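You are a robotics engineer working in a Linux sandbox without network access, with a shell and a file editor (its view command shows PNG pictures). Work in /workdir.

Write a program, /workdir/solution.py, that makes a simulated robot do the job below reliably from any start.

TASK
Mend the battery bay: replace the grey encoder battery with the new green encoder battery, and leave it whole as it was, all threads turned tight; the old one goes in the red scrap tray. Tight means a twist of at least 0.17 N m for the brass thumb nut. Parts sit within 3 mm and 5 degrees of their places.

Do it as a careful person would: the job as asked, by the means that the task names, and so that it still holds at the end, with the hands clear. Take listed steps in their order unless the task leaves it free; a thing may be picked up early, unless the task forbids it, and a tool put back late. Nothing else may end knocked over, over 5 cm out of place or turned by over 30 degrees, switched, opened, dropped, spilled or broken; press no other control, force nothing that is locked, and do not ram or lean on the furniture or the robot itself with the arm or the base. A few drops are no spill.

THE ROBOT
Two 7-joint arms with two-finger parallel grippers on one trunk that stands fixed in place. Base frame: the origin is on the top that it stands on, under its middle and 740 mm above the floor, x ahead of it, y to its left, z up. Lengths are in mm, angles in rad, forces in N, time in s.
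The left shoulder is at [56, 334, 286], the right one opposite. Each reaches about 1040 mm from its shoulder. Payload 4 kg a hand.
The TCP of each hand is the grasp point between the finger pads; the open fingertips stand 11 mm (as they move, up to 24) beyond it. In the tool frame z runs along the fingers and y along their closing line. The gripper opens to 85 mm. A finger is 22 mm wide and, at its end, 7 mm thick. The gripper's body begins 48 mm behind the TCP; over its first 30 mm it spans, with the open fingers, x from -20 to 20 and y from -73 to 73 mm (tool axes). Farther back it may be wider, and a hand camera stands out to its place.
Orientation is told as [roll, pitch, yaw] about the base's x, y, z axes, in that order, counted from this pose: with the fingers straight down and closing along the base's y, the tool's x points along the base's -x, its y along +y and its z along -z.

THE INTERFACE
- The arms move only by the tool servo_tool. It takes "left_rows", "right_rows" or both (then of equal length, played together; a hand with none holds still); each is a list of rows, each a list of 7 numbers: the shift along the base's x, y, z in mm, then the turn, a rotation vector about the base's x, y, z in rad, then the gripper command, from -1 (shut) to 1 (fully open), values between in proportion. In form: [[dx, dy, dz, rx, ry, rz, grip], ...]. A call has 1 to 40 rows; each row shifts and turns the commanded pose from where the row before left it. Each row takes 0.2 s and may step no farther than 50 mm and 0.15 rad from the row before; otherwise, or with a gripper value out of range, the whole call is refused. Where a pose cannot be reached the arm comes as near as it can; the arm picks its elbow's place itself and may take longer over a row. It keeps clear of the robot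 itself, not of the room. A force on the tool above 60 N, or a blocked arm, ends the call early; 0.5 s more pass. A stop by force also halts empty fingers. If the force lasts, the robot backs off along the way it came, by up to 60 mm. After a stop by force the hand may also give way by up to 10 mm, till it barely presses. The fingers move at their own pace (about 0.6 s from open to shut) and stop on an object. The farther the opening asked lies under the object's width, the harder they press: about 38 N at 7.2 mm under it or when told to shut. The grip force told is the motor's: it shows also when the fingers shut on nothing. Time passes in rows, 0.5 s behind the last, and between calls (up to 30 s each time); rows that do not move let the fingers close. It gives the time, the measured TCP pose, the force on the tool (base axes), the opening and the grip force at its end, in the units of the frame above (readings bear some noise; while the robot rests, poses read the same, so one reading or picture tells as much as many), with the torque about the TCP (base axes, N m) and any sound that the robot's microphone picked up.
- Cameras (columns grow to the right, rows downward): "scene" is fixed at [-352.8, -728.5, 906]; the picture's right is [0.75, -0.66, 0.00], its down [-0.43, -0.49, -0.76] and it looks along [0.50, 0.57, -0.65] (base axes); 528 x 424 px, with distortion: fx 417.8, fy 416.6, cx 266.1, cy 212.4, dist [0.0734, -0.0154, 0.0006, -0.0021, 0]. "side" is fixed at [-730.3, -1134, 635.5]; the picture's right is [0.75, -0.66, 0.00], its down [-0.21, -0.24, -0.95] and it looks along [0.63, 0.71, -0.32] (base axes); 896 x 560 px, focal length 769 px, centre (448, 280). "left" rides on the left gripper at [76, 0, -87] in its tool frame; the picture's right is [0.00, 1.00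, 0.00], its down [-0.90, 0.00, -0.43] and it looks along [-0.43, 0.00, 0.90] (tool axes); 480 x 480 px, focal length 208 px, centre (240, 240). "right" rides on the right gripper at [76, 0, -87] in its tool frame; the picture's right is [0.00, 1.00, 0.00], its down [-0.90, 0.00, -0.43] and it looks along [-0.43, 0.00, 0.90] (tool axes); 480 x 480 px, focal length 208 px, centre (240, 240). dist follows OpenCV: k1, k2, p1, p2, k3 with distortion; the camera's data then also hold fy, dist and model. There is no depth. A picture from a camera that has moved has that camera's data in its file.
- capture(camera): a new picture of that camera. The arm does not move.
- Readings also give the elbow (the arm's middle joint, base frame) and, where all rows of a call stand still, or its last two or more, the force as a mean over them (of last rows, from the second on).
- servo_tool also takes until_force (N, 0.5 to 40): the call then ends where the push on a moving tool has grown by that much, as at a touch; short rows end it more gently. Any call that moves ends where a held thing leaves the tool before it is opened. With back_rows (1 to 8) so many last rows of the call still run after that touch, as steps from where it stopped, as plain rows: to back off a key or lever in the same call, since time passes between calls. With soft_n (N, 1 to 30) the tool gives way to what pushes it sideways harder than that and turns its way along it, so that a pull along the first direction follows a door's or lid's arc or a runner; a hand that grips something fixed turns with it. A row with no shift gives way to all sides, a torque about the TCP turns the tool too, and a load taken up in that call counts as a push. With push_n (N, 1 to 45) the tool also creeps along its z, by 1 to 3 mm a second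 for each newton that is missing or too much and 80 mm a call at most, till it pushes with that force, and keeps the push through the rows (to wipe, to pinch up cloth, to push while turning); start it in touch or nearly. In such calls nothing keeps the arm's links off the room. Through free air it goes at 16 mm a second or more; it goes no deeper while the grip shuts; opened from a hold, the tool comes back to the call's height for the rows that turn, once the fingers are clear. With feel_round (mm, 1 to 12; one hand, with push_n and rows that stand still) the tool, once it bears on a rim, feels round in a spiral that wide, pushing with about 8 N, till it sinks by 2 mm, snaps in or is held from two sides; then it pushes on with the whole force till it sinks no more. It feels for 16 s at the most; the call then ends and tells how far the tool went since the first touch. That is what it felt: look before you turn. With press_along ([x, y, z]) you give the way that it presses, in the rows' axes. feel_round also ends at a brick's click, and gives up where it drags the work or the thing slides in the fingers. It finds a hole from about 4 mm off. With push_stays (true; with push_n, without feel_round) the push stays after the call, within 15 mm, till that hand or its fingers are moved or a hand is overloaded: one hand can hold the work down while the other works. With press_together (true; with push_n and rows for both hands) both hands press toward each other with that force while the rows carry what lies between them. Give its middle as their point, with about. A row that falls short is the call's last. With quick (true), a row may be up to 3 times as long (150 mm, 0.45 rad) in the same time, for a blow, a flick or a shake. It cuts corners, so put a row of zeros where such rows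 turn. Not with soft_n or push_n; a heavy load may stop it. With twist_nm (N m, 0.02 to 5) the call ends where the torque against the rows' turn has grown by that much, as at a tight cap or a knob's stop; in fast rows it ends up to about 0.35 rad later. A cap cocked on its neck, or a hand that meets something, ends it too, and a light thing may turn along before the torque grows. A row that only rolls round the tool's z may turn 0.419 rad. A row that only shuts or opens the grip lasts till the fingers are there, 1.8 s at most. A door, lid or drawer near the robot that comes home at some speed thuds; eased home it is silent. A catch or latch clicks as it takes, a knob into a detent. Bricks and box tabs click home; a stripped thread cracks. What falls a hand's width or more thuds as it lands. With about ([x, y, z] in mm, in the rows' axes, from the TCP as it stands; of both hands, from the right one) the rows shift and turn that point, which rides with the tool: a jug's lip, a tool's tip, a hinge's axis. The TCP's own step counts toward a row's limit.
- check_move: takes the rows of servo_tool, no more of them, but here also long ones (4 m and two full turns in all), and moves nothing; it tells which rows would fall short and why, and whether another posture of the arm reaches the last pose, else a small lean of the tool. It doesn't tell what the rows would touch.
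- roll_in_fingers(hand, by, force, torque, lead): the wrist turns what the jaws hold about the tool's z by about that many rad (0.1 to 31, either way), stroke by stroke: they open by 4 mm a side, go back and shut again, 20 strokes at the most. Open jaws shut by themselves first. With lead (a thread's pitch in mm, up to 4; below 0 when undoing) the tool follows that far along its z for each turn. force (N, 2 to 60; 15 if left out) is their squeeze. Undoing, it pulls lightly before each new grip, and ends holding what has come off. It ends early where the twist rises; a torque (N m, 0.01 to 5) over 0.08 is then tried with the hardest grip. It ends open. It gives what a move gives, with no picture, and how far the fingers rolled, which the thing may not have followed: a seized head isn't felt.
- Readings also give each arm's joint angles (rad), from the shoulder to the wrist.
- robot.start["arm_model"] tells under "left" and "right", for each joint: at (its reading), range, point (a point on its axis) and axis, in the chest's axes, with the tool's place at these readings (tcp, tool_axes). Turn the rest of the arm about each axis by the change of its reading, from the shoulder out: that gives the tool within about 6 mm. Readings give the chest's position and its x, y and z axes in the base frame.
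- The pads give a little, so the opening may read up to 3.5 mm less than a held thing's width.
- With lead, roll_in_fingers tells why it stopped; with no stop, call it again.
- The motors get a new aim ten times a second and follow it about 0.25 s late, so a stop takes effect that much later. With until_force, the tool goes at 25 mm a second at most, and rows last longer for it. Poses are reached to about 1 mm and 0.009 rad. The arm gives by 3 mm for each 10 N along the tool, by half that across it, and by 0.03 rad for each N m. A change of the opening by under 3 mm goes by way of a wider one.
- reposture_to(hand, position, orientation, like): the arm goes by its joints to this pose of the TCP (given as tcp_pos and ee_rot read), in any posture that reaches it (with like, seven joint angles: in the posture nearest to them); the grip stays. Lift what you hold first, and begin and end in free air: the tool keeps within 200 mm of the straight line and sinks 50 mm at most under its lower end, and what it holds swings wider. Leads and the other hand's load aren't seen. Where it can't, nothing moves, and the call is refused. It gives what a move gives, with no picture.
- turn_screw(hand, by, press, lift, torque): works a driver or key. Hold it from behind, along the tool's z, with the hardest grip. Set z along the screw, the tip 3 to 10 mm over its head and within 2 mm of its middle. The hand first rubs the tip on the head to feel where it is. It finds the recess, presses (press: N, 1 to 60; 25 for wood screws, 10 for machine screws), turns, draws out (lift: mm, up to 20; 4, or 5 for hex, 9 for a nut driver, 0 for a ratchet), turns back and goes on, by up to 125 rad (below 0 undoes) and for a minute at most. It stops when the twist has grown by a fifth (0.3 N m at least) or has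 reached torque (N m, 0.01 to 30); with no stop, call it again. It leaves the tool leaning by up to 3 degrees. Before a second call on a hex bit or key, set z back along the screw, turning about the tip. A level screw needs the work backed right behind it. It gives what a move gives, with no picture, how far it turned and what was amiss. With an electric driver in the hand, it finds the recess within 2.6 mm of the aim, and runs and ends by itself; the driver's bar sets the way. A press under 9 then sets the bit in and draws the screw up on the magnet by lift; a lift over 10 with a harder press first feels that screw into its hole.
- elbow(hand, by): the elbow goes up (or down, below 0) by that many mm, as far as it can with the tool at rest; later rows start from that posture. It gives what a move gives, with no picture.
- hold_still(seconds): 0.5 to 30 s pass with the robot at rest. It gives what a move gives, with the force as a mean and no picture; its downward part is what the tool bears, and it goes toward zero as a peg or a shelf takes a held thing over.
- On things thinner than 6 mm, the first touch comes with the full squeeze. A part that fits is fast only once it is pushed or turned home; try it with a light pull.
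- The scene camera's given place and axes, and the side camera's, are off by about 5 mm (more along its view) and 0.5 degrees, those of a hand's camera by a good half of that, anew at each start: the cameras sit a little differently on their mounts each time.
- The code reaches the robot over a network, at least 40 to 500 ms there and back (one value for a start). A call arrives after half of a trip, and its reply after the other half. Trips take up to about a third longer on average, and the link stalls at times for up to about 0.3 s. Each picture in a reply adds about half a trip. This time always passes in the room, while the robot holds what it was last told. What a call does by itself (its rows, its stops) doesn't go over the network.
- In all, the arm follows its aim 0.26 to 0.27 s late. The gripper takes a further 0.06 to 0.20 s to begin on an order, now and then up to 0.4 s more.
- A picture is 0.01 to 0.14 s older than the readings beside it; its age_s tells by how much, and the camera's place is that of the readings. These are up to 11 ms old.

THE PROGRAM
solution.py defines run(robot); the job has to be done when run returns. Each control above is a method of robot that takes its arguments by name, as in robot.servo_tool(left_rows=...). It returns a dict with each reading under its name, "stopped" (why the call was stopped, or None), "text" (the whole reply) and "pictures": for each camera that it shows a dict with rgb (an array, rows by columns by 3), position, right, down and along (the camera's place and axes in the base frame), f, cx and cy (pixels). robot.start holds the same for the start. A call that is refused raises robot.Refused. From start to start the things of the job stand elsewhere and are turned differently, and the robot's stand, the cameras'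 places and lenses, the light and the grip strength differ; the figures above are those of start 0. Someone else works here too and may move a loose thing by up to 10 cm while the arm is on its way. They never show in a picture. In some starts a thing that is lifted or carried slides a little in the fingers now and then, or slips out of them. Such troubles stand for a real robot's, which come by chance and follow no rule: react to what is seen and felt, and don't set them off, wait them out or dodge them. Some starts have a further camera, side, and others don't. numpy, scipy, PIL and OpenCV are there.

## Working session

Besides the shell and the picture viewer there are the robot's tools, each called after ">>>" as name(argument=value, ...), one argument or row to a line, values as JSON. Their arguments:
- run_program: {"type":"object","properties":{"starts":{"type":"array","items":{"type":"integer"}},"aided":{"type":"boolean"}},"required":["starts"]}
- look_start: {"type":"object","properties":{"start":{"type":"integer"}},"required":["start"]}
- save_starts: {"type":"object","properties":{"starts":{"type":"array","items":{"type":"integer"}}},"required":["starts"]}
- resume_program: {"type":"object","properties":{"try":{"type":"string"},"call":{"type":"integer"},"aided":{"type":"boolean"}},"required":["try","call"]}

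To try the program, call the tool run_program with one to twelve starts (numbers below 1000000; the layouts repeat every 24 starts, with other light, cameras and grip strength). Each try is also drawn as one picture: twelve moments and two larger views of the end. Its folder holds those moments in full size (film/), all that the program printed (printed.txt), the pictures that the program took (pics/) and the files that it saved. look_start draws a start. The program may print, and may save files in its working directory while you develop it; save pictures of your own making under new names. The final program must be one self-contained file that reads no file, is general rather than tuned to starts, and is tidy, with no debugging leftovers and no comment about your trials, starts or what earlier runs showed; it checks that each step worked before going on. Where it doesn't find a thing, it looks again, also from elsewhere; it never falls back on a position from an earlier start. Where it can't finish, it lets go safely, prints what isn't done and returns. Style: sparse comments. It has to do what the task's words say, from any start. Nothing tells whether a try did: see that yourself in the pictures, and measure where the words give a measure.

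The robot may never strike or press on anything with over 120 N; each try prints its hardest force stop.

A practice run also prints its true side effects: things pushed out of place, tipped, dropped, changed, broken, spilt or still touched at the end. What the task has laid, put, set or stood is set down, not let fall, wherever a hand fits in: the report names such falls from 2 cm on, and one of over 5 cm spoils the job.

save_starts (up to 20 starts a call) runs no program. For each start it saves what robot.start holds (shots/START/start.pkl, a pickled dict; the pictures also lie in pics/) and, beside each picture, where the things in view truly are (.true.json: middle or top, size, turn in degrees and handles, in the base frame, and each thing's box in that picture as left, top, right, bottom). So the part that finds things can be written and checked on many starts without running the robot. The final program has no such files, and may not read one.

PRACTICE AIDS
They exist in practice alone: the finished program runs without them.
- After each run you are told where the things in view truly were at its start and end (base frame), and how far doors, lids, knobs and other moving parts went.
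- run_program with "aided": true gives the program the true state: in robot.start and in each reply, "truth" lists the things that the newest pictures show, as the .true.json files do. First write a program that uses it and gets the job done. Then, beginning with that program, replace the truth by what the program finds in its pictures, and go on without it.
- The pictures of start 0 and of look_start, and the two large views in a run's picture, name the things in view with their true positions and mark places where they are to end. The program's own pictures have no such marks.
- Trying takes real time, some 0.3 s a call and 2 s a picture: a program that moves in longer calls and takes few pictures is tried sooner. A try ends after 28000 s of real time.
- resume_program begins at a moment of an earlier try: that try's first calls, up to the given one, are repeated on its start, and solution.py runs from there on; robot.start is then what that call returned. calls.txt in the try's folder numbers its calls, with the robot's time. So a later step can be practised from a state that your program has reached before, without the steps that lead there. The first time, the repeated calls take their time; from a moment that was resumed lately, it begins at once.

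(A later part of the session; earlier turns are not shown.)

```bash
cd /workdir/dev; cat p1_geo.py
```

```text
"""Mend the battery bay: swap the encoder battery, refit the cover and tighten both thumb nuts.

Lengths are in mm and angles in degrees unless named otherwise; poses are 4 x 4 matrices.
"""
import itertools
from contextlib import suppress
from copy import copy
from typing import NamedTuple

import cv2
import numpy as np
from numpy.linalg import inv, norm
from scipy.ndimage import map_coordinates
from scipy.optimize import least_squares, minimize
from scipy.spatial.transform import Rotation

TIGHT_NM = 0.34
PITCH = 1.0
STUD_SPACING = 112.0
FINGER_WIDTH = 22.0
TRAVEL_Z = 152.0
BENCH_MIDDLE, BENCH_DEPTH = 105.0, 335.0
DOWN = np.diag([-1.0, 1.0, -1.0, 1.0])


class Setback(Exception):
    """A step went wrong in a way that another try may mend; the penalty counts against the pose aimed at."""
    penalty = 6


class OutOfReach(Setback):
    penalty = 50


class Failure(Exception):
    """The job cannot be finished."""


# ---------------------------------------------------------------- geometry

def frame(place=(0, 0, 0), yaw=0.0, pitch=0.0, roll=0.0):
    pose = np.eye(4)
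    pose[:3, :3] = Rotation.from_euler("xyz", [roll, pitch, yaw], degrees=True).as_matrix()
    pose[:3, 3] = place
    return pose


def upright(place, yaw):
    return frame(place, yaw) @ DOWN


def shifted(pose, by):
    return frame(by) @ pose


def raised(pose, by):
    return shifted(pose, (0, 0, by))


def at_height(pose, z):
    return raised(pose, z - pose[2, 3])


def backed(hand, by):
    return hand @ frame((0, 0, -by))


def hovering(hand):
    """The hand drawn back and up to the height at which it travels."""
    return shifted(hand, max(0.0, TRAVEL_Z - hand[2, 3]) * np.r_[-0.7 * hand[:2, 2], 1])


def apply(pose, points):
    """The points under a pose, or under each of a stack of poses."""
    moved = np.asarray(points, float) @ np.swapaxes(pose[..., :3, :3], -1, -2)
    return moved + (pose[:3, 3] if pose.ndim == 2 else pose[:, None, :3, 3])


def wrap(angle):
    return (angle + 180) % 360 - 180


def heading(pose):
    return np.degrees(np.arctan2(-pose[..., 0, 1], pose[..., 1, 1]))


def lean(hand):
    return np.degrees(np.arccos(np.clip(-hand[..., 2, 2], -1, 1)))


def turn_between(a, b):
    return Rotation.from_matrix(b[:3, :3] @ a[:3, :3].T).as_rotvec()


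def distance(a, b):
    return norm(a[:3, 3] - b[:3, 3])


def angle(a, b):
    return np.degrees(norm(turn_between(a, b)))


def between(a, b):
    """Closely spaced poses on the straight way from a to b."""
    share = np.linspace(0, 1, 2 + int(max(distance(a, b) / 12, angle(a, b) / 8)))[:, None]
    poses = np.tile(np.eye(4), (len(share), 1, 1))
    poses[:, :3, :3] = Rotation.from_rotvec(share * turn_between(a, b)).as_matrix() @ a[:3, :3]
    poses[:, :3, 3] = a[:3, 3] + share * (b[:3, 3] - a[:3, 3])
    return poses


def ring(radius, z, count=32):
    a = np.arange(count) * 2 * np.pi / count
    return np.c_[radius * np.cos(a), radius * np.sin(a), np.full(count, float(z))]


def slab(length, width, low, high, radius=0.0):
    return np.vstack([ring(radius, z, 12 if radius else 1) + [x * (length / 2 - radius), y * (width / 2 - radius), 0]
                      for x in (-1, 1) for y in (-1, 1) for z in (low, high)])


def rectangle_edges(length, width, z, spacing=3.0):
    """Rows of point and direction along a level rectangle."""
    xs = np.linspace(2 - length / 2, length / 2 - 2, int(length / spacing))
    ys = np.linspace(2 - width / 2, width / 2 - 2, int(width / spacing * 1.5))
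    return np.array([[x, s * width / 2, z, 1, 0, 0] for s in (-1, 1) for x in xs]
                    + [[s * length / 2, y, z, 0, 1, 0] for s in (-1, 1) for y in ys])


def circle_edges(x, z, radius):
    unit = ring(1, 0, 24)
    return np.c_[unit * radius + [x, 0, z], -unit[:, 1], unit[:, 0], unit[:, 2]]


def slid(pose, x, y, yaw, z=0, pitch=0, roll=0):
    """The pose shifted along the base's axes and turned about its own place."""
    return frame(pose[:3, 3] + [x, y, z], yaw, pitch, roll) @ shifted(pose, -pose[:3, 3])


def level_poses(place, span, step, yaws):
    shifts = np.arange(-span, span + 0.1, step)
    offsets = np.array([(x, y, 0) for x in shifts for y in shifts])
    poses = np.repeat([frame(place, yaw) for yaw in yaws], len(offsets), 0)
    poses[:, :3, 3] += np.tile(offsets, (len(yaws), 1))
    return poses


def tilted_poses(pitches, rolls):
    return np.array([frame((0, 0, 0), *turns) for turns in itertools.product(range(0, 360, 3), pitches, rolls)])


def on_bench(places):
    return (places[..., 0] > -80) & (places[..., 0] < BENCH_DEPTH) & (abs(places[..., 1]) < 400)


def outside(*excesses):
    return np.sqrt(sum(np.maximum(excess, 0) ** 2 for excess in excesses)) + np.minimum(np.max(excesses, 0), 0)


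def box_gap(points, pose, half):
    offset = points - pose[:3, 3]
    return outside(*(abs(offset @ pose[:3, i]) - half[i] for i in range(3)))


def rod_gap(points, a, b, radius):
    length, offset = norm(np.subtract(b, a)), points - np.add(a, b) / 2
    along = offset @ np.subtract(b, a) / length
    return outside(np.sqrt(abs(offset ** 2 @ np.ones(3) - along ** 2)) - radius, abs(along) - length / 2)


def fingertip(opening):
    """How far the fingertips stand beyond the TCP."""
    return np.sqrt(57.15 ** 2 - (opening / 2 - 5.3) ** 2) - 33.0


def hand_balls(opening):
    """The hand as rows of x, y, z and radius in the tool frame."""
    y, tip = opening / 2, fingertip(opening)
    finger = [(7.5, y + 3.5, tip - 3.5, 3.7), (0, y + 3.5, tip - 3.5, 3.7), (6, y + 5, tip - 13, 5),
              (5, y + 6, tip - 24, 6.5), (4, y + 10, tip - 39, 10), (5, y + 18, tip - 57, 15),
              (8, 52 + y / 4, y / 2.5 - 88, 12), (0, 20, -70, 22)]
    balls = [(a * x, b * y, z, r) for x, y, z, r in finger for a in (-1, 1) for b in (-1, 1)]
    balls += [(0, 0, z, 39) for z in range(-100, -280, -30)] + [(0, 0, -310, 56), (74, 0, -104, 23)]
    return np.array(balls + [(52, y, -150, 18) for y in (-32, 0, 32)])


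# ---------------------------------------------------------------- the things

BLACK, WHITE, STEEL, BENCH = (0.33, 0.33, 0.33), (1.15, 1.15, 1.15), (0.75, 0.76, 0.79), (0.9, 0.9, 0.9)
GREY, GREEN, BRASS = (0.64, 0.65, 0.68), (0.34, 0.68, 0.42), (0.8, 0.6, 0.2)
RED, BLUE, DULL_BRASS = (0.75, 0.24, 0.22), (0.22, 0.32, 0.6), (0.45, 0.34, 0.12)
UPRIGHT, ON_SIDE, ON_END, UPSIDE_DOWN = frame(), frame(roll=90), frame(pitch=90), frame(roll=180)


class Floor(NamedTuple):
    place: np.ndarray
    colour: tuple


class Grasp(NamedTuple):
    hand: np.ndarray
    width: float
    cost: float


class Targets(NamedTuple):
    poses: np.ndarray
    costs: np.ndarray
    lean: float
    taken_again: bool = False
    cramped: bool = False


class Thing:
    """A loose thing. Its origin is the middle of the block that the fingers take it by.

    The outline is that of its part with the given hue. Its parts are convex and stacked along its z.
    Each attitude comes with the turn after which it looks the same again. Others can lie on its deck.
    The grain is the step in which it is sought.
    """
    half = None
    hue = None
    outline = None
    parts = None
    attitudes = None
    deck = None
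    symmetry = 180
    grain = 2.0
    grip_depth = 19.0
    plain_turn = 90
    closing_axes = [frame(yaw=yaw) for yaw in (0, 180)]

    def __init__(self, name):
        self.name = name
        self.last_pose = UPRIGHT
        self.located = False
        self.seated = False
        self.fallen = False
        self.views = []

    @property
    def pose(self):
        return self.last_pose if self.located else None

    @pose.setter
    def pose(self, pose):
        self.located = pose is not None
        if self.located:
            self.last_pose = pose

    def lose(self):
        self.pose, self.seated, self.fallen, self.views = None, False, True, []

    def boxes(self):
        return [(np.eye(4), self.half)]

    def corners(self):
        """Points spread over the thing's outside."""
        return np.vstack([apply(pose, list(itertools.product(*[np.linspace(-h, h, 2 + int(h / 12)) for h in half])))
                          for pose, half in self.boxes()])

    def resting(self, pose, floor=0.0):
        return raised(pose, floor - apply(pose, self.corners())[:, 2].min())

    def like(self, pose, other):
        """Of the poses in which the thing looks the same, the one nearest to another."""
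        return min((pose @ frame(yaw=yaw) for yaw in range(0, 360, self.symmetry)), key=lambda same: angle(same, other))

    def width(self, axis):
        return 2 * norm(self.half * axis)

    def spin(self, grasp):
        """A turn that changes nothing about the thing but lines it up with a grasp."""
        return UPRIGHT

    def plain_grasp(self, side):
        """The upright grasp with which the arm of that side best seats the thing."""
        hand = backed(upright((0, 0, 0), 90 + self.plain_turn * side), self.grip_depth)
        return Grasp(hand, self.width(hand[:3, 1]), 0)

    def grasps(self, pose, pitches=(0, 15, -15, 30, -30, 45, -45), cramped=False):
        """Ways to take the thing at a pose, with the hand in its frame; if cramped, also skewed and off centre."""
        axes = [turn for turn in self.closing_axes if abs((pose @ turn)[2, 1]) < 0.3]
        skews, offsets = ((0, 22, -22), (0, 0.2, -0.2, 0.37, -0.37)) if cramped else ((0,), (0,))
        for turn, pitch, skew, offset in itertools.product(axes, (0,) if self.seated else pitches, skews, offsets):
            hand = inv(pose) @ frame(pose[:3, 3], heading(pose @ turn) + skew, pitch) @ DOWN
            width = self.width(turn[:3, 1])
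            hand = hand @ frame((offset * self.width(hand[:3, 0]), 0, -self.grip_depth))
            corners = apply(hand, [(side * FINGER_WIDTH / 2, 0, fingertip(width)) for side in (-1, 1)])
            sunk = max(2 - self.half[2] - (corners @ pose[2, :3]).min(), 0)
            away = pose[2, :3] if abs(pose[2, 2]) > 0.9 else hand[:3, 2] / (pose @ hand)[2, 2]
            if sunk < 6.5:
                yield Grasp(shifted(hand, sunk * away), width,
                            (abs(pitch) + abs(skew)) / 6 + width / 10 + 10 * abs(offset))


class Nut(Thing):
    half = np.array([12.0, 12.0, 8.0])
    hue = "brass"
    symmetry = 2
    grain = 1.0
    parts = [(ring(3, -8.1), DULL_BRASS), (np.vstack([ring(7.5, -8), ring(7.5, -3)]), BRASS),
             (np.vstack([ring(12.5, -3), ring(12.5, 7), ring(11.5, 8)]), BRASS), (ring(3, 8.1), DULL_BRASS)]
    attitudes = [(UPRIGHT, 2), (ON_SIDE, 360), (UPSIDE_DOWN, 2)]
    outline = np.vstack([ring(12.9, -5), ring(12.9, 6.3), ring(11.3, 8)])
    closing_axes = [frame(yaw=yaw) for yaw in range(0, 360, 30)] + [ON_SIDE, inv(ON_SIDE)]
    entry = 18.0

    def __init__(self, name, side):
        super().__init__(name)
        self.seat = frame((side * STUD_SPACING / 2, 0, 90))
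        self.rise = 0.0

    def corners(self):
        return np.vstack([ring(7.5, -8, 8), ring(12.5, -3, 8), ring(12.5, 8, 8)])

    def spin(self, grasp):
        return frame(yaw=90 - heading(grasp.hand)) if abs(grasp.hand[2, 1]) < 0.5 else UPRIGHT


class Battery(Thing):
    half = np.array([26.0, 15.0, 12.5])
    outline = np.vstack([slab(52.4, 30.4, -3.3, 8.3, 4.5), slab(49.8, 27.8, 8.3, 11.3, 3.2),
                         slab(43.8, 21.8, 11.3, 12.7)])
    shell = np.vstack([slab(46, 24, -6, 12.5), slab(50, 28, -5, 11.6, 2), slab(52, 30, -3, 9.5, 3)])
    attitudes = [(UPRIGHT, 180), (ON_SIDE, 360), (ON_END, 360), (UPSIDE_DOWN, 180)]
    grip_depth = 22.0
    plain_turn = 0
    closing_axes = [frame(yaw=yaw) for yaw in range(0, 360, 90)] + [ON_SIDE, inv(ON_SIDE)]
    seat = frame((0, 0, 62.5))
    entry = 12.0

    def __init__(self, name, colour, hue=None):
        super().__init__(name)
        self.hue = hue
        self.parts = [(slab(52, 30, -12.5, -6), BLACK), (self.shell, colour), (slab(40, 19, 12.5, 12.6), WHITE)]


class Cover(Thing):
    half = np.array([17.0, 7.0, 7.0])
    edges = np.vstack([rectangle_edges(140, 46, -7, 4.0), circle_edges(-STUD_SPACING / 2, -7, 3.6),
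                       circle_edges(STUD_SPACING / 2, -7, 3.6)])
    about_handle = tilted_poses((0, 20, -20), (0, 30, 60))
    about_hole = tilted_poses((0,), range(140, 221, 20)) @ frame((STUD_SPACING / 2, 0, 12))
    deck = (-9.5, (70.0, 23.0, 2.5), STEEL)
    seat = frame((0, 0, 89))
    entry = 22.0

    def boxes(self):
        return super().boxes() + [(frame((0, 0, -9.5)), np.array([70.0, 23.0, 2.5]))]


class Tray(Thing):
    half = np.array([60.0, 55.0, 12.5])
    hue = "red"
    outline = slab(121, 111, -10.5, 11, 10)
    deck = (-10.5, (60.0, 55.0, 2.0), RED)

    def boxes(self):
        walls = [(frame((s * 57.5, 0, 0)), np.array([2.5, 55, 12.5])) for s in (-1, 1)]
        walls += [(frame((0, s * 52.5, 0)), np.array([60, 2.5, 12.5])) for s in (-1, 1)]
        return walls


class Leaflet:
    """The leaning card behind the bay; its frame has x into the card and z up its slope."""
    slope = 18.0
    half = np.array([40.0, 230.0, 140.0])

    def __init__(self, x, y, yaw):
        self.foot = frame((x, 0, 0), yaw) @ frame((0, y, 0), pitch=self.slope)
        self.pose = self.foot @ frame((self.half[0], 0, self.half[2]))

    def hides(self, eye, point):
        a, b = apply(inv(self.foot), [eye, point])
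        if a[0] * b[0] >= 0:
            return False
        hit = a + (b - a) * a[0] / (a[0] - b[0])
        return abs(hit[1]) < self.half[1] - 15 and hit[2] < 2 * self.half[2]
```

```bash
cd /workdir/dev; cat p2_see.py
```

```text
# ---------------------------------------------------------------- seeing

HUES = {"brass": (46, 22, 0.2), "green": (130, 36, 0.13), "red": (2, 16, 0.3), "blue": (222, 22, 0.3)}
BEARINGS = ring(1, 0, 36)[:, :2]
OUTLINE_INSET_PX = 0.6
FAIR, GOOD = 0.42, 0.75


class Match(NamedTuple):
    score: float
    agreement: float
    pose: np.ndarray


NO_MATCH = Match(0.0, 0.0, None)


def best_match(matches):
    return max([NO_MATCH, *matches], key=lambda match: match.score)


def extent(pixels):
    """How far a shape reaches toward each bearing in the picture."""
    return (pixels @ BEARINGS.T).max(0)


def sample(image, pixels):
    return map_coordinates(image, [pixels[..., 1], pixels[..., 0]], order=1)


def matted(rgb, glare):
    """A picture with the glare on brass toned down."""
    red, green, blue = np.split(rgb, 3, axis=2)
    return np.where(glare | ((red > 0.8) & (green > blue + 0.25)), np.float32(BRASS) * red ** 0.3, rgb)


class View:
    """A white-balanced picture with its camera; mount corrects the camera's given place and axes."""

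    def __init__(self, picture, mount):
        self.focal, self.centre = picture["f"], np.array([picture["cx"], picture["cy"]])
        self.given_eye = np.array(picture["position"], float)
        self.given_axes = np.array([picture["right"], picture["down"], picture["along"]], float)
        self.remount(mount)
        rgb = picture["rgb"].astype(np.float32)
        some = rgb[::4, ::4].reshape(-1, 3)
        low, high = np.percentile(some.min(1), [70, 94])
        white = np.maximum(np.median(some[(some.min(1) >= low) & (some.min(1) <= high)], 0), 1)
        self.rgb = np.minimum(rgb / white, 250 / white.max())
        self.grey = self.rgb.mean(2)
        self.matt = matted(self.rgb, rgb.max(2, keepdims=True) > np.clip(232, 1.1 * white.max(), 1.4 * white.max()))
        fine = cv2.resize(cv2.GaussianBlur(self.rgb, (0, 0), 0.7), None, fx=2, fy=2)
        self.hsv = cv2.split(cv2.cvtColor(fine, cv2.COLOR_RGB2HSV))

    def remount(self, mount):
        self.eye = self.given_eye + mount[:3] @ self.given_axes
        self.axes = Rotation.from_rotvec(mount[3:], degrees=True).as_matrix() @ self.given_axes

    def project(self, points):
        q = (np.asarray(points) - self.eye) @ self.axes.T
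        return q[..., :2] / np.maximum(q[..., 2:], 1) * self.focal + self.centre

    def level_point(self, pixel, z):
        ray = np.append((pixel - self.centre) / self.focal, 1) @ self.axes
        return self.eye + ray * (z - self.eye[2]) / min(ray[2], -1e-3)

    def size_of(self, blob, place):
        return np.ptp(blob, axis=0).max() * ((place - self.eye) @ self.axes[2]) / self.focal

    def mask(self, colour):
        """Where the colour is, at twice the picture's size, cut at half its local strength."""
        hue, saturation, value = self.hsv
        if colour == "black":
            around = cv2.morphologyEx(value, cv2.MORPH_CLOSE, np.ones((71, 71), np.uint8))
            found = (value < 0.55 * around) & (saturation * value < 0.07)
        else:
            middle, spread, least = HUES[colour]
            chroma = saturation * value * (abs(wrap(hue - middle)) < spread)
            peak = cv2.dilate(chroma, np.ones((7, 7), np.uint8))
            found = (chroma > 0.45 * peak) & (saturation > least) & (chroma > 0.07)
        return cv2.morphologyEx(found.astype(np.uint8), cv2.MORPH_OPEN, np.ones((3, 3), np.uint8))

    def blobs(self, colour, least_area=25):
        mask = cv2.morphologyEx(self.mask(colour), cv2.MORPH_CLOSE, np.ones((5, 5), np.uint8))
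        contours = cv2.findContours(mask, cv2.RETR_EXTERNAL, cv2.CHAIN_APPROX_NONE)[0]
        return [c[:, 0] / 2 - 0.25 for c in contours if cv2.contourArea(c) > 4 * least_area]

    def slopes(self, blur):
        level = cv2.GaussianBlur(np.log(self.grey + 0.15), (0, 0), blur)
        return [cv2.Sobel(level, cv2.CV_32F, *order) * blur / 8 for order in ((1, 0), (0, 1))]

    def edge_pixels(self, edges, poses):
        """Pixels and normals of a model's edges, for one pose or a stack of them."""
        pixels = self.project(apply(poses, edges[:, :3]))
        along = self.project(apply(poses, edges[:, :3] + edges[:, 3:])) - pixels
        return pixels, along[..., ::-1] * [1, -1] / (norm(along, axis=-1, keepdims=True) + 1e-9)


def blob_middle(blob):
    return (blob.min(0) + blob.max(0)) / 2


def outline_error(view, thing, pose, reach):
    return extent(view.project(apply(pose, thing.outline))) - OUTLINE_INSET_PX - reach


def fit_outline(view, thing, blob, pose_of, spread):
    """Fit a thing's outline to a blob; gives the pose and the share of the outline that agrees."""
    reach = extent(blob)
    fit = least_squares(lambda x: np.r_[outline_error(view, thing, pose_of(*x), reach), x / spread],
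                        np.zeros(len(spread)), loss="soft_l1")
    fit = least_squares(lambda x: np.r_[outline_error(view, thing, pose_of(*x), reach), x / spread],
                        fit.x, loss="cauchy", f_scale=0.6)
    return pose_of(*fit.x), np.exp(-(fit.fun[:len(reach)] / 1.8) ** 2).mean()


def edge_scores(view, edges, poses):
    pixels, normals = view.edge_pixels(edges, poses)
    gx, gy = (sample(g, pixels) for g in view.slopes(1.7))
    across = abs(gx * normals[..., 0] + gy * normals[..., 1])
    along = abs(gx * normals[..., 1] - gy * normals[..., 0])
    return ((across - along) / (np.hypot(gx, gy) + 0.04)).mean(-1)


def fit_edges(view, edges, pose_of, spread):
    """Pull a model's edges onto the picture's; gives the pose and the share of them that agrees."""
    x = np.zeros(len(spread))
    gx, gy = view.slopes(0.8)
    for span in (4.0, 2.5, 2.5):
        pixels, normals = view.edge_pixels(edges, pose_of(*x))
        steps = np.arange(-span, span + 0.1, 0.25)
        probes = pixels[:, None] + steps[:, None] * normals[:, None]
        strength = abs(sample(gx, probes) * normals[:, :1] + sample(gy, probes) * normals[:, 1:])
        strength = cv2.GaussianBlur(strength, (7, 1), 1.5)
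        offset = steps[strength.argmax(1)]
        clear = (strength.max(1) > 0.015) & (abs(offset) < span)
        found = pixels + offset[:, None] * normals

        def error(x):
            miss = ((view.edge_pixels(edges, pose_of(*x))[0] - found) * normals).sum(1)
            return np.r_[miss[clear], x / spread]

        fit = least_squares(error, x, loss="cauchy", f_scale=0.5)
        x = fit.x
    return pose_of(*x), (abs(fit.fun[:-len(x)]) < 1.0).sum() / len(edges)


def sight_coloured(view, thing, allowed, floor):
    """Every fair match of a coloured thing that stands upright on a floor."""
    for blob in view.blobs(thing.hue) if thing.hue else []:
        place = view.level_point(blob_middle(blob), floor + thing.half[2])
        if not allowed(place):
            continue
        guess = min((frame(place, yaw) for yaw in ([0] if isinstance(thing, Nut) else range(0, 180, 15))),
                    key=lambda pose: outline_error(view, thing, pose, extent(blob)).std())
        spread = [50, 50, 0.01 if isinstance(thing, Nut) else 90]
        pose, agreement = fit_outline(view, thing, blob, lambda *x: slid(guess, *x), spread)
        if agreement > FAIR:
            yield Match(agreement, agreement, pose)


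def cover_guesses(view, cover, allowed):
    """Stacks of poses for the cover: where it is expected, and round dark spots that may be its handle or a hole."""
    if cover.located:
        yield cover.pose @ level_poses((0, 0, 0), 3, 1.5, range(-6, 7, 3))
    for blob in view.blobs("black", 6):
        places = [view.level_point(blob_middle(blob), z) for z in range(12, 110, 7)]
        size = np.ptp(blob, axis=0).max() * ((places[0] - view.eye) @ view.axes[2]) / view.focal
        if 20 < size < 70 and allowed(places[0]):
            yield level_poses(places[0], 3, 1.5, range(0, 180, 3))
        if cover.fallen and size < 70 and allowed(places[0]):
            turns, count = (cover.about_handle, None) if size > 20 else (cover.about_hole, 4)
            yield np.vstack([frame(place) @ turns for place in places[:count]])


def sight_cover(view, cover, allowed, floor):
    """Every fair match of the cover, by the edges of the face that it turns upward."""
    def facing(poses):
        eyes = apply(inv(poses), [view.eye])[..., 0, :]
        return eyes[..., 2] * np.sign(poses[..., 2, 2]) > 0.45 * norm(eyes, axis=-1)

    for guesses in cover_guesses(view, cover, allowed):
        overturned, spread = guesses[0, 2, 2] < 0, [20, 20, 20, 5, 5, 5]
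        edges = cover.edges - [0, 0, 5 * overturned, 0, 0, 0]
        pose = guesses[(edge_scores(view, edges, guesses) * facing(guesses)).argmax()]
        if cover.fallen:
            pose, agreement = fit_edges(view, edges, lambda *x: slid(pose, *x), spread)
        if not cover.fallen or distance(pose, cover.resting(pose, floor)) < 12:
            if lean(pose @ DOWN) < 7:
                pose, spread = frame(pose[:3, 3], heading(pose)), spread[:3]
            pose, agreement = fit_edges(view, edges, lambda *x: cover.resting(slid(pose, *x), floor), spread)
        shades = sample(view.grey, view.project(apply(pose, [(x, 0, -9) for x in (0, -40, 40)])))
        if agreement > FAIR + 0.15 * cover.fallen and facing(pose) and overturned == (shades[0] > shades.max() / 2):
            yield Match(agreement, agreement, pose)


def levels(rgb):
    return np.log(np.asarray(rgb, np.float32) + 0.15)


def relief(rgb):
    """The slopes of a picture's three colours, with faint and strong edges counting nearly alike."""
    smooth = cv2.GaussianBlur(levels(rgb), (0, 0), 1.0)
    slopes = cv2.merge([cv2.Sobel(smooth, cv2.CV_32F, *order) for order in ((1, 0), (0, 1))])
    return slopes / (norm(slopes, axis=2, keepdims=True) + 1.3)


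def likeness(rgb, colour):
    own = levels(colour)
    miss = levels(rgb) - own
    return np.exp(-(miss.mean(2) / 0.5) ** 4 - (miss.std(2) / (0.06 + 0.5 * own.std())) ** 2)


class Patch:
    """A square of a view, laid out level above a floor, in which a thing is sought by drawing it."""

    def __init__(self, view, thing, floor, span, cell):
        self.eye, self.thing, self.floor, self.cell = view.eye, thing, floor, cell
        self.middle = floor.place + [0, 0, thing.half[2]]
        slant = min(norm((self.middle - self.eye)[:2]) / (self.eye[2] - self.middle[2]), 1.5)
        self.margin = int((norm(thing.corners(), axis=1).max() + 15 * slant) / cell) + 5
        size = self.margin + int(span / cell)
        y, x = np.mgrid[-size:size + 1, -size:size + 1] * cell
        points = np.dstack([x, y, 0 * x]) + self.middle
        self.places = points[self.margin:-self.margin, self.margin:-self.margin].reshape(-1, 3)
        rgb = view.matt if thing.hue == "brass" else view.rgb
        rgb = cv2.remap(rgb, view.project(points).astype(np.float32), None, cv2.INTER_LINEAR, borderValue=floor.colour)
        rgb /= np.float32(np.clip(np.percentile(rgb.mean(2), 65) / np.mean(floor.colour), 0.4, 1))
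        bare = 0.4 * likeness(rgb, floor.colour) + 0.3
        self.features = np.dstack([relief(rgb)] + [likeness(rgb, 0.85 * np.array(colour)) - bare
                                                   for _, colour in thing.parts])

    def draw(self, pose):
        """The thing's colours at a pose, and where each of its parts shows."""
        size, parts = 2 * self.margin + 1, self.thing.parts
        paint = np.tile(np.float32(self.floor.colour), (3 * size, 3 * size, 1))
        shows = np.zeros((3 * size, 3 * size, len(parts)), np.float32)
        level, up = apply(inv(pose), self.eye)[2], pose[2, :3] * (abs(pose[2, :3]) == abs(pose[2, :3]).max())
        for i in np.argsort([min(level - points[:, 2].min(), points[:, 2].max() - level) for points, _ in parts]):
            rays, heights, colour = apply(pose, parts[i][0]) - self.eye, parts[i][0] @ up, parts[i][1]
            flat = self.eye + rays * (self.middle[2] - self.eye[2]) / rays[:, 2:] - self.middle
            pixels = np.int32(16 * (3 * (flat[:, :2] / self.cell + self.margin) + 1))
            cv2.fillConvexPoly(shows, cv2.convexHull(pixels), np.eye(4)[i].tolist(), shift=4)
            cv2.fillConvexPoly(paint, cv2.convexHull(pixels), [0.6 * c for c in colour], shift=4)
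            cv2.fillConvexPoly(paint, cv2.convexHull(pixels[heights > heights.max() - 1.5]), colour, shift=4)
        return [cv2.resize(image, (size, size), interpolation=cv2.INTER_AREA) for image in (paint, shows)]

    def compare(self, pose, allowed=True):
        """The best match among the shifts of a pose that the patch has room for."""
        paint, shows = self.draw(pose)
        edges, areas = relief(paint), 0.075 * self.cell * shows
        full = (edges ** 2).sum() + 0.7 * areas.sum() + 1
        found = cv2.matchTemplate(self.features, np.dstack([edges, areas]), cv2.TM_CCORR).ravel() * allowed
        i = found.argmax()
        return Match(found[i] / np.sqrt(full), found[i] / full / 0.75, shifted(pose, self.places[i] - self.middle))

    def rough_match(self, attitude, period, allowed):
        pose = self.thing.resting(shifted(attitude, self.middle), self.floor.place[2])
        return best_match(self.compare(slid(pose, 0, 0, yaw), allowed) for yaw in range(0, period, 12))


def refined(views, thing, pose, floor, steps=(1.5, 1.5, 4)):
    """The pose nearby that suits all the views best, with its agreement in the first of them."""
    patches = [Patch(view, thing, floor, 0, 1.0) for view in views]
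    fit = minimize(lambda x: -sum(patch.compare(slid(pose, *x)).score for patch in patches), np.zeros(len(steps)),
                   method="Nelder-Mead",
                   options={"initial_simplex": np.eye(len(steps) + 1, len(steps)) * steps, "xatol": 0.2, "fatol": 1})
    return patches[0].compare(slid(pose, *fit.x))._replace(score=-fit.fun)


def propped(views, thing, match, floor):
    """The match, or a clearly better one with the thing raised or tilted by whatever is under it."""
    def under(pose):
        return floor._replace(place=pose[:3, 3] - [0, 0, thing.half[2]])

    ray = views[0].eye - match.pose[:3, 3]
    pose = max((shifted(match.pose, rise * ray / ray[2]) for rise in range(0, 40, 3)),
               key=lambda pose: sum(Patch(view, thing, under(pose), 0, 1.0).compare(pose).score for view in views))
    free = best_match(refined(views, thing, pose, under(pose), (2, 2, 5, 3, tilt, tilt)) for tilt in (20, -20))
    differs = distance(free.pose, match.pose) > 4.5 or angle(free.pose, match.pose) > 11
    return free if differs and free.score > 1.1 * match.score else match


def label_sense(view, pose):
    """Positive where the label's lighter upper line lies toward the battery's y axis."""
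    x, y = np.meshgrid(np.arange(-15, 15.1, 0.5), np.arange(-7.25, 7.3, 0.5))
    patch = sample(view.grey, view.project(apply(pose, np.dstack([x, y, np.full_like(x, Battery.half[2])]))))
    paper = np.median(patch[:, abs(x[0]) > 12], axis=1)[:, None]
    ink = np.clip(0.96 - patch / np.maximum(paper, 1e-3), 0, 1) * (abs(x) < 11)
    return -(ink * np.sign(y)).sum() / (ink.sum() + 5)


def sight_bay(views):
    """The bay's frame from its two nuts: x along the studs, y away from the robot."""
    nut = Nut("nut", 1)
    for view in views:
        places = []
        for blob in view.blobs("brass"):
            place = view.level_point(blob_middle(blob), nut.seat[2, 3])
            if on_bench(place) and abs(outline_error(view, nut, frame(place), extent(blob))).mean() < 2:
                places.append(place * [1, 1, 0])
        blue = view.mask("blue").astype(np.float32)
        for a, b in itertools.permutations(places, 2):
            if a[1] > b[1] and abs(norm(a - b) - STUD_SPACING) < 9:
                bay = frame((a + b) / 2, np.degrees(np.arctan2(b[1] - a[1], b[0] - a[0])))
                if sample(blue, 2 * view.project(apply(bay, rectangle_edges(160, 100, 5)[:, :3]))).mean() > 0.2:
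                    return bay
    return None


def calibrate(views, bay, nuts):
    """Solve the camera's mount and the bay's frame together from several views of the seated nuts."""
    sightings = []
    for view in views:
        reaches = [extent(blob) for blob in view.blobs("brass")]
        for nut in nuts if reaches else []:
            errors = [outline_error(view, nut, bay @ nut.seat, reach) for reach in reaches]
            best = np.argmin([abs(error).mean() for error in errors])
            if abs(errors[best]).mean() < 22 and abs(errors[best].mean()) < 2.5:
                sightings.append((view, nut, reaches[best]))
    if len(sightings) < 6:
        raise Setback("the thumb nuts were not seen well enough")

    def error(x):
        for view in views:
            view.remount(x[:6])
        pose = slid(bay, *x[6:9])
        misses = [outline_error(view, nut, pose @ nut.seat, reach) + x[9] for view, nut, reach in sightings]
        return np.r_[np.concatenate(misses), x[:3] / 10, x[3:6] * 2]

    fit = least_squares(error, np.zeros(10), loss="soft_l1")
    fit = least_squares(error, fit.x, loss="cauchy", f_scale=0.4)
    if np.median(abs(error(fit.x))) > 0.7:
        raise Setback("the views of the thumb nuts do not agree")
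    return fit.x[:6], slid(bay, *fit.x[6:9])


def sight_leaflet(views):
    """Find the leaning plane on which the views show the same print."""
    prints = []
    for view in views:
        detail = cv2.GaussianBlur(view.grey, (0, 0), 1.2) - cv2.GaussianBlur(view.grey, (0, 0), 5)
        detail[int(view.centre[1]) + 15:] = 0
        prints.append(np.tanh(detail / 0.06))
    ys = np.arange(-360, 361, 4.0)
    grid = np.dstack(np.meshgrid([0.0], ys, np.arange(10, 230, 5.0))).reshape(len(ys), 3, -1).swapaxes(1, 2)

    def match(x, yaw):
        points = apply(Leaflet(x, 0, yaw).foot, grid)
        seen = [sample(image, view.project(points)) for image, view in zip(prints, views)]
        return sum(a * b for a, b in itertools.combinations(seen, 2)).mean(1)

    x, yaw = max(itertools.product(range(140, 330, 4), range(-12, 13, 2)), key=lambda c: match(*c).sum())
    x, yaw = max(itertools.product(x + np.arange(-3, 4), yaw + np.arange(-2, 2.1, 0.5)), key=lambda c: match(*c).sum())
    columns = match(x, yaw)
    window = np.convolve(np.clip(columns, -0.05, 0.1), np.ones(101), "same")
    return Leaflet(x, ys[window > 0.98 * window.max()].mean(), yaw)
```

```bash
cd /workdir/dev; cat p3_arm.py
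```

```text
# ---------------------------------------------------------------- the arms

UPPER_ARM, FOREARM, HAND_LENGTH = 420.8, 314.3, 310.0
ELBOW_LIMIT_X = 205.0
BEHIND_MAST = ((-158, 0, 105), (-295, 0, 720), 142)
STILL = [0.0] * 6


def steps_between(a, b, step):
    count = int(np.ceil(max(distance(a, b) / step, angle(a, b) / 8, 1)))
    return [np.r_[b[:3, 3] - a[:3, 3], turn_between(a, b)] / count] * count


def rolls(by, step=11.3):
    count = int(np.ceil(max(abs(by) / step, 1)))
    return [[0, 0, 0, 0, 0, np.radians(by) / count]] * count


class Arm:
    def __init__(self, robot, name):
        self.robot, self.name = robot, name
        self.side = 1 if name == "left" else -1
        foot = robot.start["arm_model"][name]["point"][0]
        self.shoulder = np.add(robot.start["chest position"], [foot[0], foot[1], 0])
        self.mount = np.zeros(6)
        self.bay = None
        self.opening = 85.0
        self.load = None
        self.grasp = None
        self.read(robot.start)

    def read(self, reply):
        self.pose = frame(reply[self.name + "_tcp_pos"], *np.degrees(reply[self.name + "_ee_rot"])[::-1]) @ DOWN
        self.elbow, self.torque, self.width, self.joints = (
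            np.array(reply[f"{self.name}_{key}"]) for key in ("elbow", "torque", "grip_width", "joint angles"))
        self.stopped, self.text = reply["stopped"], reply["text"]
        if self.load and self.width < self.opening + 1.2:
            lost, self.load = self.load, None
            lost.pose = self.pose @ inv(self.grasp.hand)
            lost.lose()
            raise Setback(f"the {lost.name} slipped out of the fingers")

    def mirrored(self, x, y, z, yaw):
        """An upright pose, given for the left arm, as this arm takes it."""
        return upright((x, self.side * y, z), self.side * yaw)

    def posture(self, hands):
        """Joint angles for a stack of poses with the elbow right above the arm's line, and the arm's leeway there."""
        wrist = hands[:, :3, 3] - HAND_LENGTH * hands[:, :3, 2] - self.shoulder
        bearing = np.arctan2(wrist[:, 1], wrist[:, 0])
        cosine = ((wrist ** 2).sum(1) - UPPER_ARM ** 2 - FOREARM ** 2) / (2 * UPPER_ARM * FOREARM)
        bend = np.arccos(np.clip(cosine, -1, 1))
        stoop = (np.arctan2(norm(wrist[:, :2], axis=1), wrist[:, 2])
                 - np.arctan2(FOREARM * np.sin(bend), UPPER_ARM + FOREARM * np.cos(bend)))
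        rest = Rotation.from_euler("ZY", np.c_[bearing, stoop + bend]).inv().as_matrix() @ hands[:, :3, :3]
        forward, sideways = rest[:, 0, 2], rest[:, 1, 2]
        swivel = np.arctan2(sideways, forward) * (forward > 0.2)
        rest = Rotation.from_euler("Z", -swivel[:, None]).as_matrix() @ rest
        flex, roll = np.arctan2(rest[:, 0, 2], rest[:, 2, 2]), np.arctan2(-rest[:, 1, 0], -rest[:, 1, 1])
        joints = np.c_[-self.side * bearing, stoop, 0 * bend, bend, self.side * swivel, flex, self.side * roll]
        # A hand that leans sideways on a straight wrist throws the elbow out.
        steady = (forward > 0.2) | (abs(sideways) < 0.15)
        elbow = UPPER_ARM * np.c_[np.sin(stoop) * np.cos(bearing), np.sin(stoop) * np.sin(bearing), np.cos(stoop)]
        forearm = self.shoulder + np.linspace(elbow, wrist, 12)
        leeway = np.minimum(ELBOW_LIMIT_X - forearm[0, :, 0], rod_gap(forearm, *BEHIND_MAST).min(0))
        in_reach = (abs(bend - 1.4) < 1.05) & (abs(flex) < 1.95) & (abs(roll) < 2.92) & steady & (leeway > 0)
        return joints, np.where(in_reach, leeway, -np.inf)

    def strain(self, hand):
        """A cost for postures near a joint's limit or with the wrist straight."""
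        bend, _, flex, roll = self.posture(hand[None])[0][0, 3:]
        return 30 * max(bend - 2.2, 0) + 2 * max(abs(roll) - 1.8, 0) + 12 * max(0.35 - flex, 0)

    def neutral(self, place):
        """The heading at which the last joint is in the middle of its range."""
        return np.degrees(np.arctan2(self.shoulder[1] - place[1], self.shoulder[0] - place[0]))

    def turning(self, place, start, end):
        """Upright poses at a place that lead from one pose's heading to another's, the way that the wrist allows."""
        offsets = []
        for hand in (start, end):
            neutral = self.neutral(backed(hand, HAND_LENGTH)[:3, 3])
            offsets.append(np.clip(wrap(heading(hand) - neutral) + wrap(neutral - self.neutral(place)), -145, 145))
        return np.array([upright(place, self.neutral(place) + offset)
                         for offset in np.linspace(*offsets, 2 + int(np.ptp(offsets) / 15))])

    def servo(self, rows, **options):
        grip = float(np.clip(self.opening / 42.5 - 1, -1, 1))
        for first in range(0, len(rows), 40):
            batch = [[*map(float, row), grip] for row in rows[first:first + 40]]
            self.read(self.robot.servo_tool(**{self.name + "_rows": batch}, **options))
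            if self.stopped:
                return

    def grip(self, opening):
        if opening != self.opening:
            self.opening = opening
            self.servo([STILL])

    def move(self, goal, tolerance=3.0, step=30.0, **options):
        """Go straight to a pose through free air."""
        for _ in range(3):
            if distance(self.pose, goal) < tolerance and angle(self.pose, goal) < 0.6 * tolerance:
                return
            self.servo(steps_between(self.pose, goal, step), **options)
            if self.stopped and "left the tool" not in self.stopped:
                raise Setback(f"the {self.name} hand met something")
            if not self.stopped and distance(self.pose, goal) > 15:
                break
        if distance(self.pose, goal) > tolerance + 3 or angle(self.pose, goal) > 4:
            raise OutOfReach(f"the {self.name} hand fell short of its goal")

    def rise(self, step=20.0):
        """Draw back to the travelling height, or go straight up where the arm cannot draw back."""
        for goal in (hovering(self.pose), at_height(self.pose, TRAVEL_Z)):
            with suppress(OutOfReach):
                return self.move(goal, step=step)

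    def touch(self, goal, force=3.5, step=1.5):
        """Go slowly toward a pose; tells whether something was met."""
        self.servo(steps_between(self.pose, goal, step), until_force=force)
        return bool(self.stopped)

    def swing(self, goal, share=1.0):
        """Go to a pose by the joints, bringing the elbow that share of the way back above the arm's line."""
        orientation = Rotation.from_matrix((goal @ DOWN)[:3, :3]).as_euler("xyz")
        like = self.joints + share * (self.posture(goal[None])[0][0] - self.joints)
        self.read(self.robot.reposture_to(hand=self.name, position=goal[:3, 3].tolist(),
                                          orientation=orientation.tolist(), like=like.tolist()))
        if self.stopped or distance(self.pose, goal) > 10:
            raise Setback(f"the {self.name} arm was held up")

    def tuck(self):
        """Bring a strayed elbow back as far as there is a way for it."""
        for share in (1.0, 0.5, 0.25):
            with suppress(self.robot.Refused):
                if abs(self.joints[2]) > 0.25:
                    self.swing(self.pose, share)
        if self.elbow[0] > ELBOW_LIMIT_X and abs(self.joints[2]) > 0.5:
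            raise Setback(f"the {self.name} elbow is too near the wall")

    def glide(self, goal, tolerance=3.0):
        """Go straight to a pose, leaning in stages so that the elbow cannot stray far."""
        for stage in np.array_split(between(self.pose, goal)[1:], 1 + int(abs(lean(goal) - lean(self.pose)) / 10)):
            self.tuck()
            self.move(stage[-1], tolerance)
        self.tuck()

    def look(self):
        return View(self.robot.capture(camera=self.name)["pictures"][self.name], self.mount)


# ---------------------------------------------------------------- planning

FINGER_ROOM = 13.0
CHANGE_OF_ARM = 10
CAMERA_POST = [((0, 0, 0), (0, 0, 48), 55), ((0, 0, 0), (0, 0, 90), 42), ((-8, 0, 105), (-145, 0, 720), 22)]
CAMERA_BRACKET = (frame((-13, 0, 96.5)), np.array([90.0, 29.0, 11.5]))
BAY_PLATE, BAY_HOUSING = (88.0, 58.0, 5.0), (73.0, 42.0, 50.0)
BAY_PARTS = [((0, 0, 0), BAY_HOUSING)] + [((s * STUD_SPACING / 2, 0, z), half) for s in (-1, 1)
                                          for z, half in ((63.5, (7, 7, 13.5)), (86, (3, 3, 8.5)))]


def alike(hand, other):
    return distance(hand, other) < 20 and angle(hand, other) < 25 and norm(hand[:3, 2] - other[:3, 2]) < 0.17


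def crowding(gap, wanted):
    return 12 * np.maximum(0, 1 - gap / wanted) ** 2


class Cell:
    """What is known of the surroundings, and where a hand fits among them."""

    def __init__(self, arms, things):
        self.arms, self.things = arms, things
        self.bay = None
        self.leaflet = None
        self.tried = []
        self.claims = {}
        self.rods = list(CAMERA_POST)
        for arm in arms:
            foot = arm.shoulder * [1, 1, 0]
            self.rods += [(foot, arm.shoulder + [0, 0, 150], 55), (foot - [45, 0, 0], foot + [-45, 0, 85], 38),
                          (arm.shoulder - [0, 0, 50], arm.shoulder + [0, 0, 50], 62)]

    def hubs(self):
        """Places above the bench with room for the hand to turn."""
        return [np.array([x, y, TRAVEL_Z]) for x, y in (self.bay[:2, 3], (BENCH_MIDDLE, -140), (BENCH_MIDDLE, 140))]

    def gap(self, points, ignored):
        """How far points are from everything but the bench top and one thing."""
        boxes = [CAMERA_BRACKET] + [(self.bay @ frame(place), half) for place, half in BAY_PARTS]
        boxes += [(thing.pose @ pose, half) for thing in self.things if thing is not ignored and thing.pose is not None
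                  for pose, half in thing.boxes()]
        gaps = [box_gap(points, *box) for box in boxes] + [rod_gap(points, *rod) for rod in self.rods]
        gaps += [BENCH_DEPTH - points[..., 0], box_gap(points, self.leaflet.pose, self.leaflet.half) - 6]
        return np.min(gaps, 0)

    def floor(self, place, ignored):
        """What a thing at that place would lie on."""
        tops = [(self.bay, BAY_PLATE, BLUE), (self.bay, BAY_HOUSING, BLUE)]
        for thing in self.things:
            if thing is not ignored and thing.pose is not None and thing.deck:
                tops.append((raised(thing.pose, thing.deck[0]), *thing.deck[1:]))
        z, colour = max([(0.0, BENCH)] + [(pose[2, 3] + half[2], colour) for pose, half, colour in tops
                                          if box_gap(np.r_[place[:2], pose[2, 3]], pose, half) <= 0])
        return Floor(np.r_[place[:2], z], colour)

    def in_sight(self, view, places, thing):
        """Which of the places could hold the thing and are open to a view."""
        pixels = view.project(places) - view.centre
        past_fingers = pixels[:, 1] < 12 + np.maximum(abs(pixels[:, 0]) - 130, 0) / 2
        seen = past_fingers & (abs(pixels) < view.centre - 12).all(1)
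        seen &= on_bench(places) & (norm(places - view.eye, axis=1) < 420)
        rays = places[seen] + np.linspace(0, 0.9, 10)[:, None, None] ** 2 * (view.eye - places[seen])
        seen[seen] = self.gap(rays, thing).min(0) > 2
        return seen

    def scan(self, view, thing, floors, span, cell):
        """Likely poses of a thing within a span of one of the floors' places."""
        rough, attitudes = [], thing.attitudes if thing.fallen else thing.attitudes[:1]
        tinted = thing.hue and cv2.dilate(view.mask(thing.hue), np.ones((61, 61), np.uint8))
        for floor in floors:
            patch = Patch(view, thing, floor, span, cell)
            allowed = self.in_sight(view, patch.places, thing)
            if thing.hue:
                allowed &= sample(tinted, 2 * view.project(patch.places)) > 0
            if allowed.any():
                rough += [patch.rough_match(*attitude, allowed) for attitude in attitudes]
        return [match.pose for match in sorted(rough, key=lambda match: -match.score) if match.agreement > FAIR][:8]

    def weigh(self, views, thing, poses):
        """The best match near one of the poses that shows in the first view; the others have their say too."""
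        best = NO_MATCH, [], None
        for pose in poses:
            floor = self.floor(pose[:3, 3], thing)
            earlier = [view for view in views[1:] if self.in_sight(view, pose[None, :3, 3], thing)[0]]
            chosen = views[:1] + sorted(earlier, key=lambda view: -norm(view.eye - views[0].eye))[:2]
            match = refined(chosen, thing, thing.resting(pose, floor.place[2]), floor)
            if match.agreement > FAIR and self.in_sight(views[0], match.pose[None, :3, 3], thing)[0]:
                best = max(best, (match, chosen, floor), key=lambda found: found[0].score)
        match, chosen, floor = best
        may_tilt = thing.fallen and isinstance(thing, Battery) and len(chosen) > 1
        return propped(chosen, thing, match, floor) if may_tilt else match

    def search(self, view, thing):
        """Scan a view for a thing closely about its place, and first all over if that is not known."""
        near = thing.pose
        if near is None:
            floors = [Floor(np.array([x, y, 0.0]), BENCH) for x in range(-10, 360, 120) for y in range(-360, 361, 120)]
            decks = [other.pose for other in self.things if other.deck and other.pose is not None]
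            floors += [self.floor(pose[:3, 3], thing) for pose in (self.bay, *decks)]
            near = self.weigh([view], thing, self.scan(view, thing, floors, 64, 2.0)).pose
        if near is None:
            return NO_MATCH
        thing.views.insert(0, view)
        poses = self.scan(view, thing, [self.floor(near[:3, 3], thing)], 24, thing.grain)
        return self.weigh(thing.views, thing, poses + [near] * bool(abs(near[2, :3]).max() > 0.999))

    def rooms(self, arm, hands, opening, thing=None, grasp=None):
        """The room about the arm, the hand and what it holds, at each of a stack of poses."""
        balls = hand_balls(opening)
        if grasp:
            balls = np.vstack([balls, np.insert(apply(inv(grasp.hand), thing.corners()), 3, 0, axis=1)])
        gaps = self.gap(apply(hands, balls[:, :3]), thing) - balls[:, 3]
        return np.minimum(gaps.min(1), arm.posture(hands)[1] / 3)

    def route(self, arm, start, goal):
        """A way between two hovering poses: a turn on the spot and the stops that follow it."""
        hubs, routes = self.hubs(), []
        for first, *others in [*zip([start[:3, 3], goal[:3, 3], *hubs]), *itertools.permutations(hubs, 2)]:
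            turn = arm.turning(first, start, goal)
            stops = [arm.turning(place, goal, goal)[0] for place in others] + [goal]
            way = np.vstack([between(start, turn[0]), turn, *map(between, [turn[-1], *stops], stops)])
            room = self.rooms(arm, way, arm.width, arm.load, arm.load and arm.grasp).min()
            if room > 6:
                return turn, stops
            routes.append((room, turn, stops))
        return max(routes[2:], key=lambda route: route[0])[1:]

    def access_cost(self, arm, hand, thing, grasp, needed=1.0):
        """The cost of opening the fingers at a pose and carrying the thing between there and a hub."""
        hover, least = hovering(hand), np.inf
        for way, opening, held in ((between(hand, hover), grasp.width + FINGER_ROOM, None),
                                   (between(backed(hand, 35), hover), grasp.width, grasp)):
            least = min(least, self.rooms(arm, way, opening, thing, held).min())
            if least < needed:
                return np.inf
        room = -np.inf
        for hub in sorted(self.hubs(), key=lambda hub: norm(hub - hover[:3, 3])):
            if room < min(least, 7) - 1:
                way = between(hover, arm.turning(hub, hover, hover)[0])
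                room = max(room, self.rooms(arm, way, grasp.width, thing, grasp).min())
        penalty = sum(cost for other, cost in self.tried if alike(hand, other))
        if room < needed or penalty >= 2 * OutOfReach.penalty:
            return np.inf
        return crowding(min(least, room), 18) + arm.strain(hand) + penalty

    def retake_cost(self, arm, thing, pose):
        """The cost of taking a thing up again where it was laid; the more the grasp helps to right it, the less."""
        tilt = lean(pose @ DOWN)
        if tilt < 45:
            grasp = thing.plain_grasp(arm.side)
            return self.access_cost(arm, frame(pose[:3, 3], heading(pose)) @ grasp.hand, thing, grasp)
        grasps = sorted(thing.grasps(pose), key=lambda grasp: lean(grasp.hand))
        hands = pose @ np.array([grasp.hand for grasp in grasps])
        for i in np.flatnonzero(self.rooms(arm, hands, 0, thing) > 1):
            cost = self.access_cost(arm, hands[i], thing, grasps[i])
            if cost < np.inf:
                return cost + (lean(grasps[i].hand) - lean(grasps[0].hand)) / 1.5
        return np.inf

    def choose_target(self, arm, thing, grasp, hand, targets):
        """The cheapest of the targets for a thing so held, as (cost, pose)."""
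        poses = targets.poses @ thing.spin(grasp)
        hands = poses @ grasp.hand
        costs = targets.costs + lean(hands) / 6 + abs(wrap(heading(hands) - heading(hand))) / 60
        usable = (lean(hands) < targets.lean + 5) & (abs(hands[:, 2, 1]) < 0.2) & (arm.posture(hands)[1] > 0)
        order = np.flatnonzero(usable)[np.argsort(costs[usable])]
        batches = (order[first:first + 100] for first in range(0, len(order), 100))
        roomy = (i for batch in batches
                 for i in batch[self.rooms(arm, hands[batch], grasp.width + FINGER_ROOM, thing) > 1])
        best = np.inf, None
        for i in itertools.islice(roomy, 600):
            if costs[i] > best[0] - 0.5:
                break
            cost = costs[i] + self.access_cost(arm, hands[i], thing, grasp)
            if cost < best[0] and targets.taken_again:
                cost += self.retake_cost(arm, thing, poses[i])
            if cost < best[0]:
                best = cost, poses[i]
        return best

    def choose_grasp(self, thing, targets, active):
        """The arm and grasp that take the thing to one of the targets most easily, or None."""
        picks, plans = [], []
        for arm, grasp in itertools.product(self.arms, thing.grasps(thing.pose, cramped=targets.cramped)):
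            access = self.access_cost(arm, thing.pose @ grasp.hand, thing, grasp, -3.0 if targets.cramped else 1.0)
            picks.append((grasp.cost + access + CHANGE_OF_ARM * (arm is not active), arm, grasp))
        for cost, arm, grasp in sorted(picks, key=lambda pick: pick[0]):
            if cost == np.inf or len(plans) == 4:
                break
            onward = self.choose_target(arm, thing, grasp, thing.pose @ grasp.hand, targets)[0]
            if onward < np.inf:
                plans.append((cost + onward, arm, grasp))
        return min(plans, key=lambda plan: plan[0])[1:] if plans else None

    def spots(self, thing, attitudes, cramped=False):
        """Free places on the bench for a thing, near the bay and well apart from the rest."""
        yaws = heading(self.bay) + np.arange(0, 180, 10 if cramped and isinstance(thing, Cover) else 30)
        poses = level_poses(thing.resting(self.bay)[:3, 3], 320, 16, yaws)
        poses = poses[abs(poses[:, 0, 3] - BENCH_DEPTH / 2) < BENCH_DEPTH / 2 - (0 if cramped else 20)]
        points = apply(poses, thing.corners())
        gaps = np.minimum(self.gap(points, thing), box_gap(points, self.bay, BAY_PLATE) + 4).min(1)
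        costs = crowding(gaps, 40) + norm(poses[:, :3, 3] - self.bay[:3, 3], axis=1) / 40
        costs += ((poses[:, 0, 3] - BENCH_MIDDLE) / 50) ** 2 + 40 * self.in_the_way(thing, poses)
        free = (gaps > (5 if cramped else 12)) & on_bench(points).all(1)
        poses, costs = poses[free] @ inv(thing.resting(UPRIGHT)), costs[free]
        ways = [(frame(yaw=yaw) @ thing.resting(attitude), cost) for attitude, cost in attitudes for yaw in (0, 180)]
        return Targets(np.vstack([poses @ way for way, _ in ways]), np.hstack([costs + cost for _, cost in ways]), 45,
                       taken_again=True, cramped=cramped)

    def in_the_way(self, thing, poses):
        """At which of the poses a thing would lie in room that is kept free for another."""
        boxes = [box for other, box in self.claims.items() if other is not thing]
        return np.any([box_gap(apply(poses, thing.corners()), *box).min(-1) < 14 for box in boxes], 0)

    def claim_spot(self, thing, movable, active):
        """Keep free the spot where a thing would best be laid if the movable ones were gone."""
        cleared = copy(self)
        cleared.things = [other for other in self.things if other not in movable]
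        spots, best = cleared.spots(thing, [(UPRIGHT, 0)]), np.inf
        for arm in self.arms:
            cost, spot = cleared.choose_target(arm, thing, thing.plain_grasp(arm.side), arm.pose, spots)
            cost += CHANGE_OF_ARM * (arm is not active)
            if cost < best:
                best, self.claims[thing] = cost, (spot, abs(thing.corners()).max(0))
```

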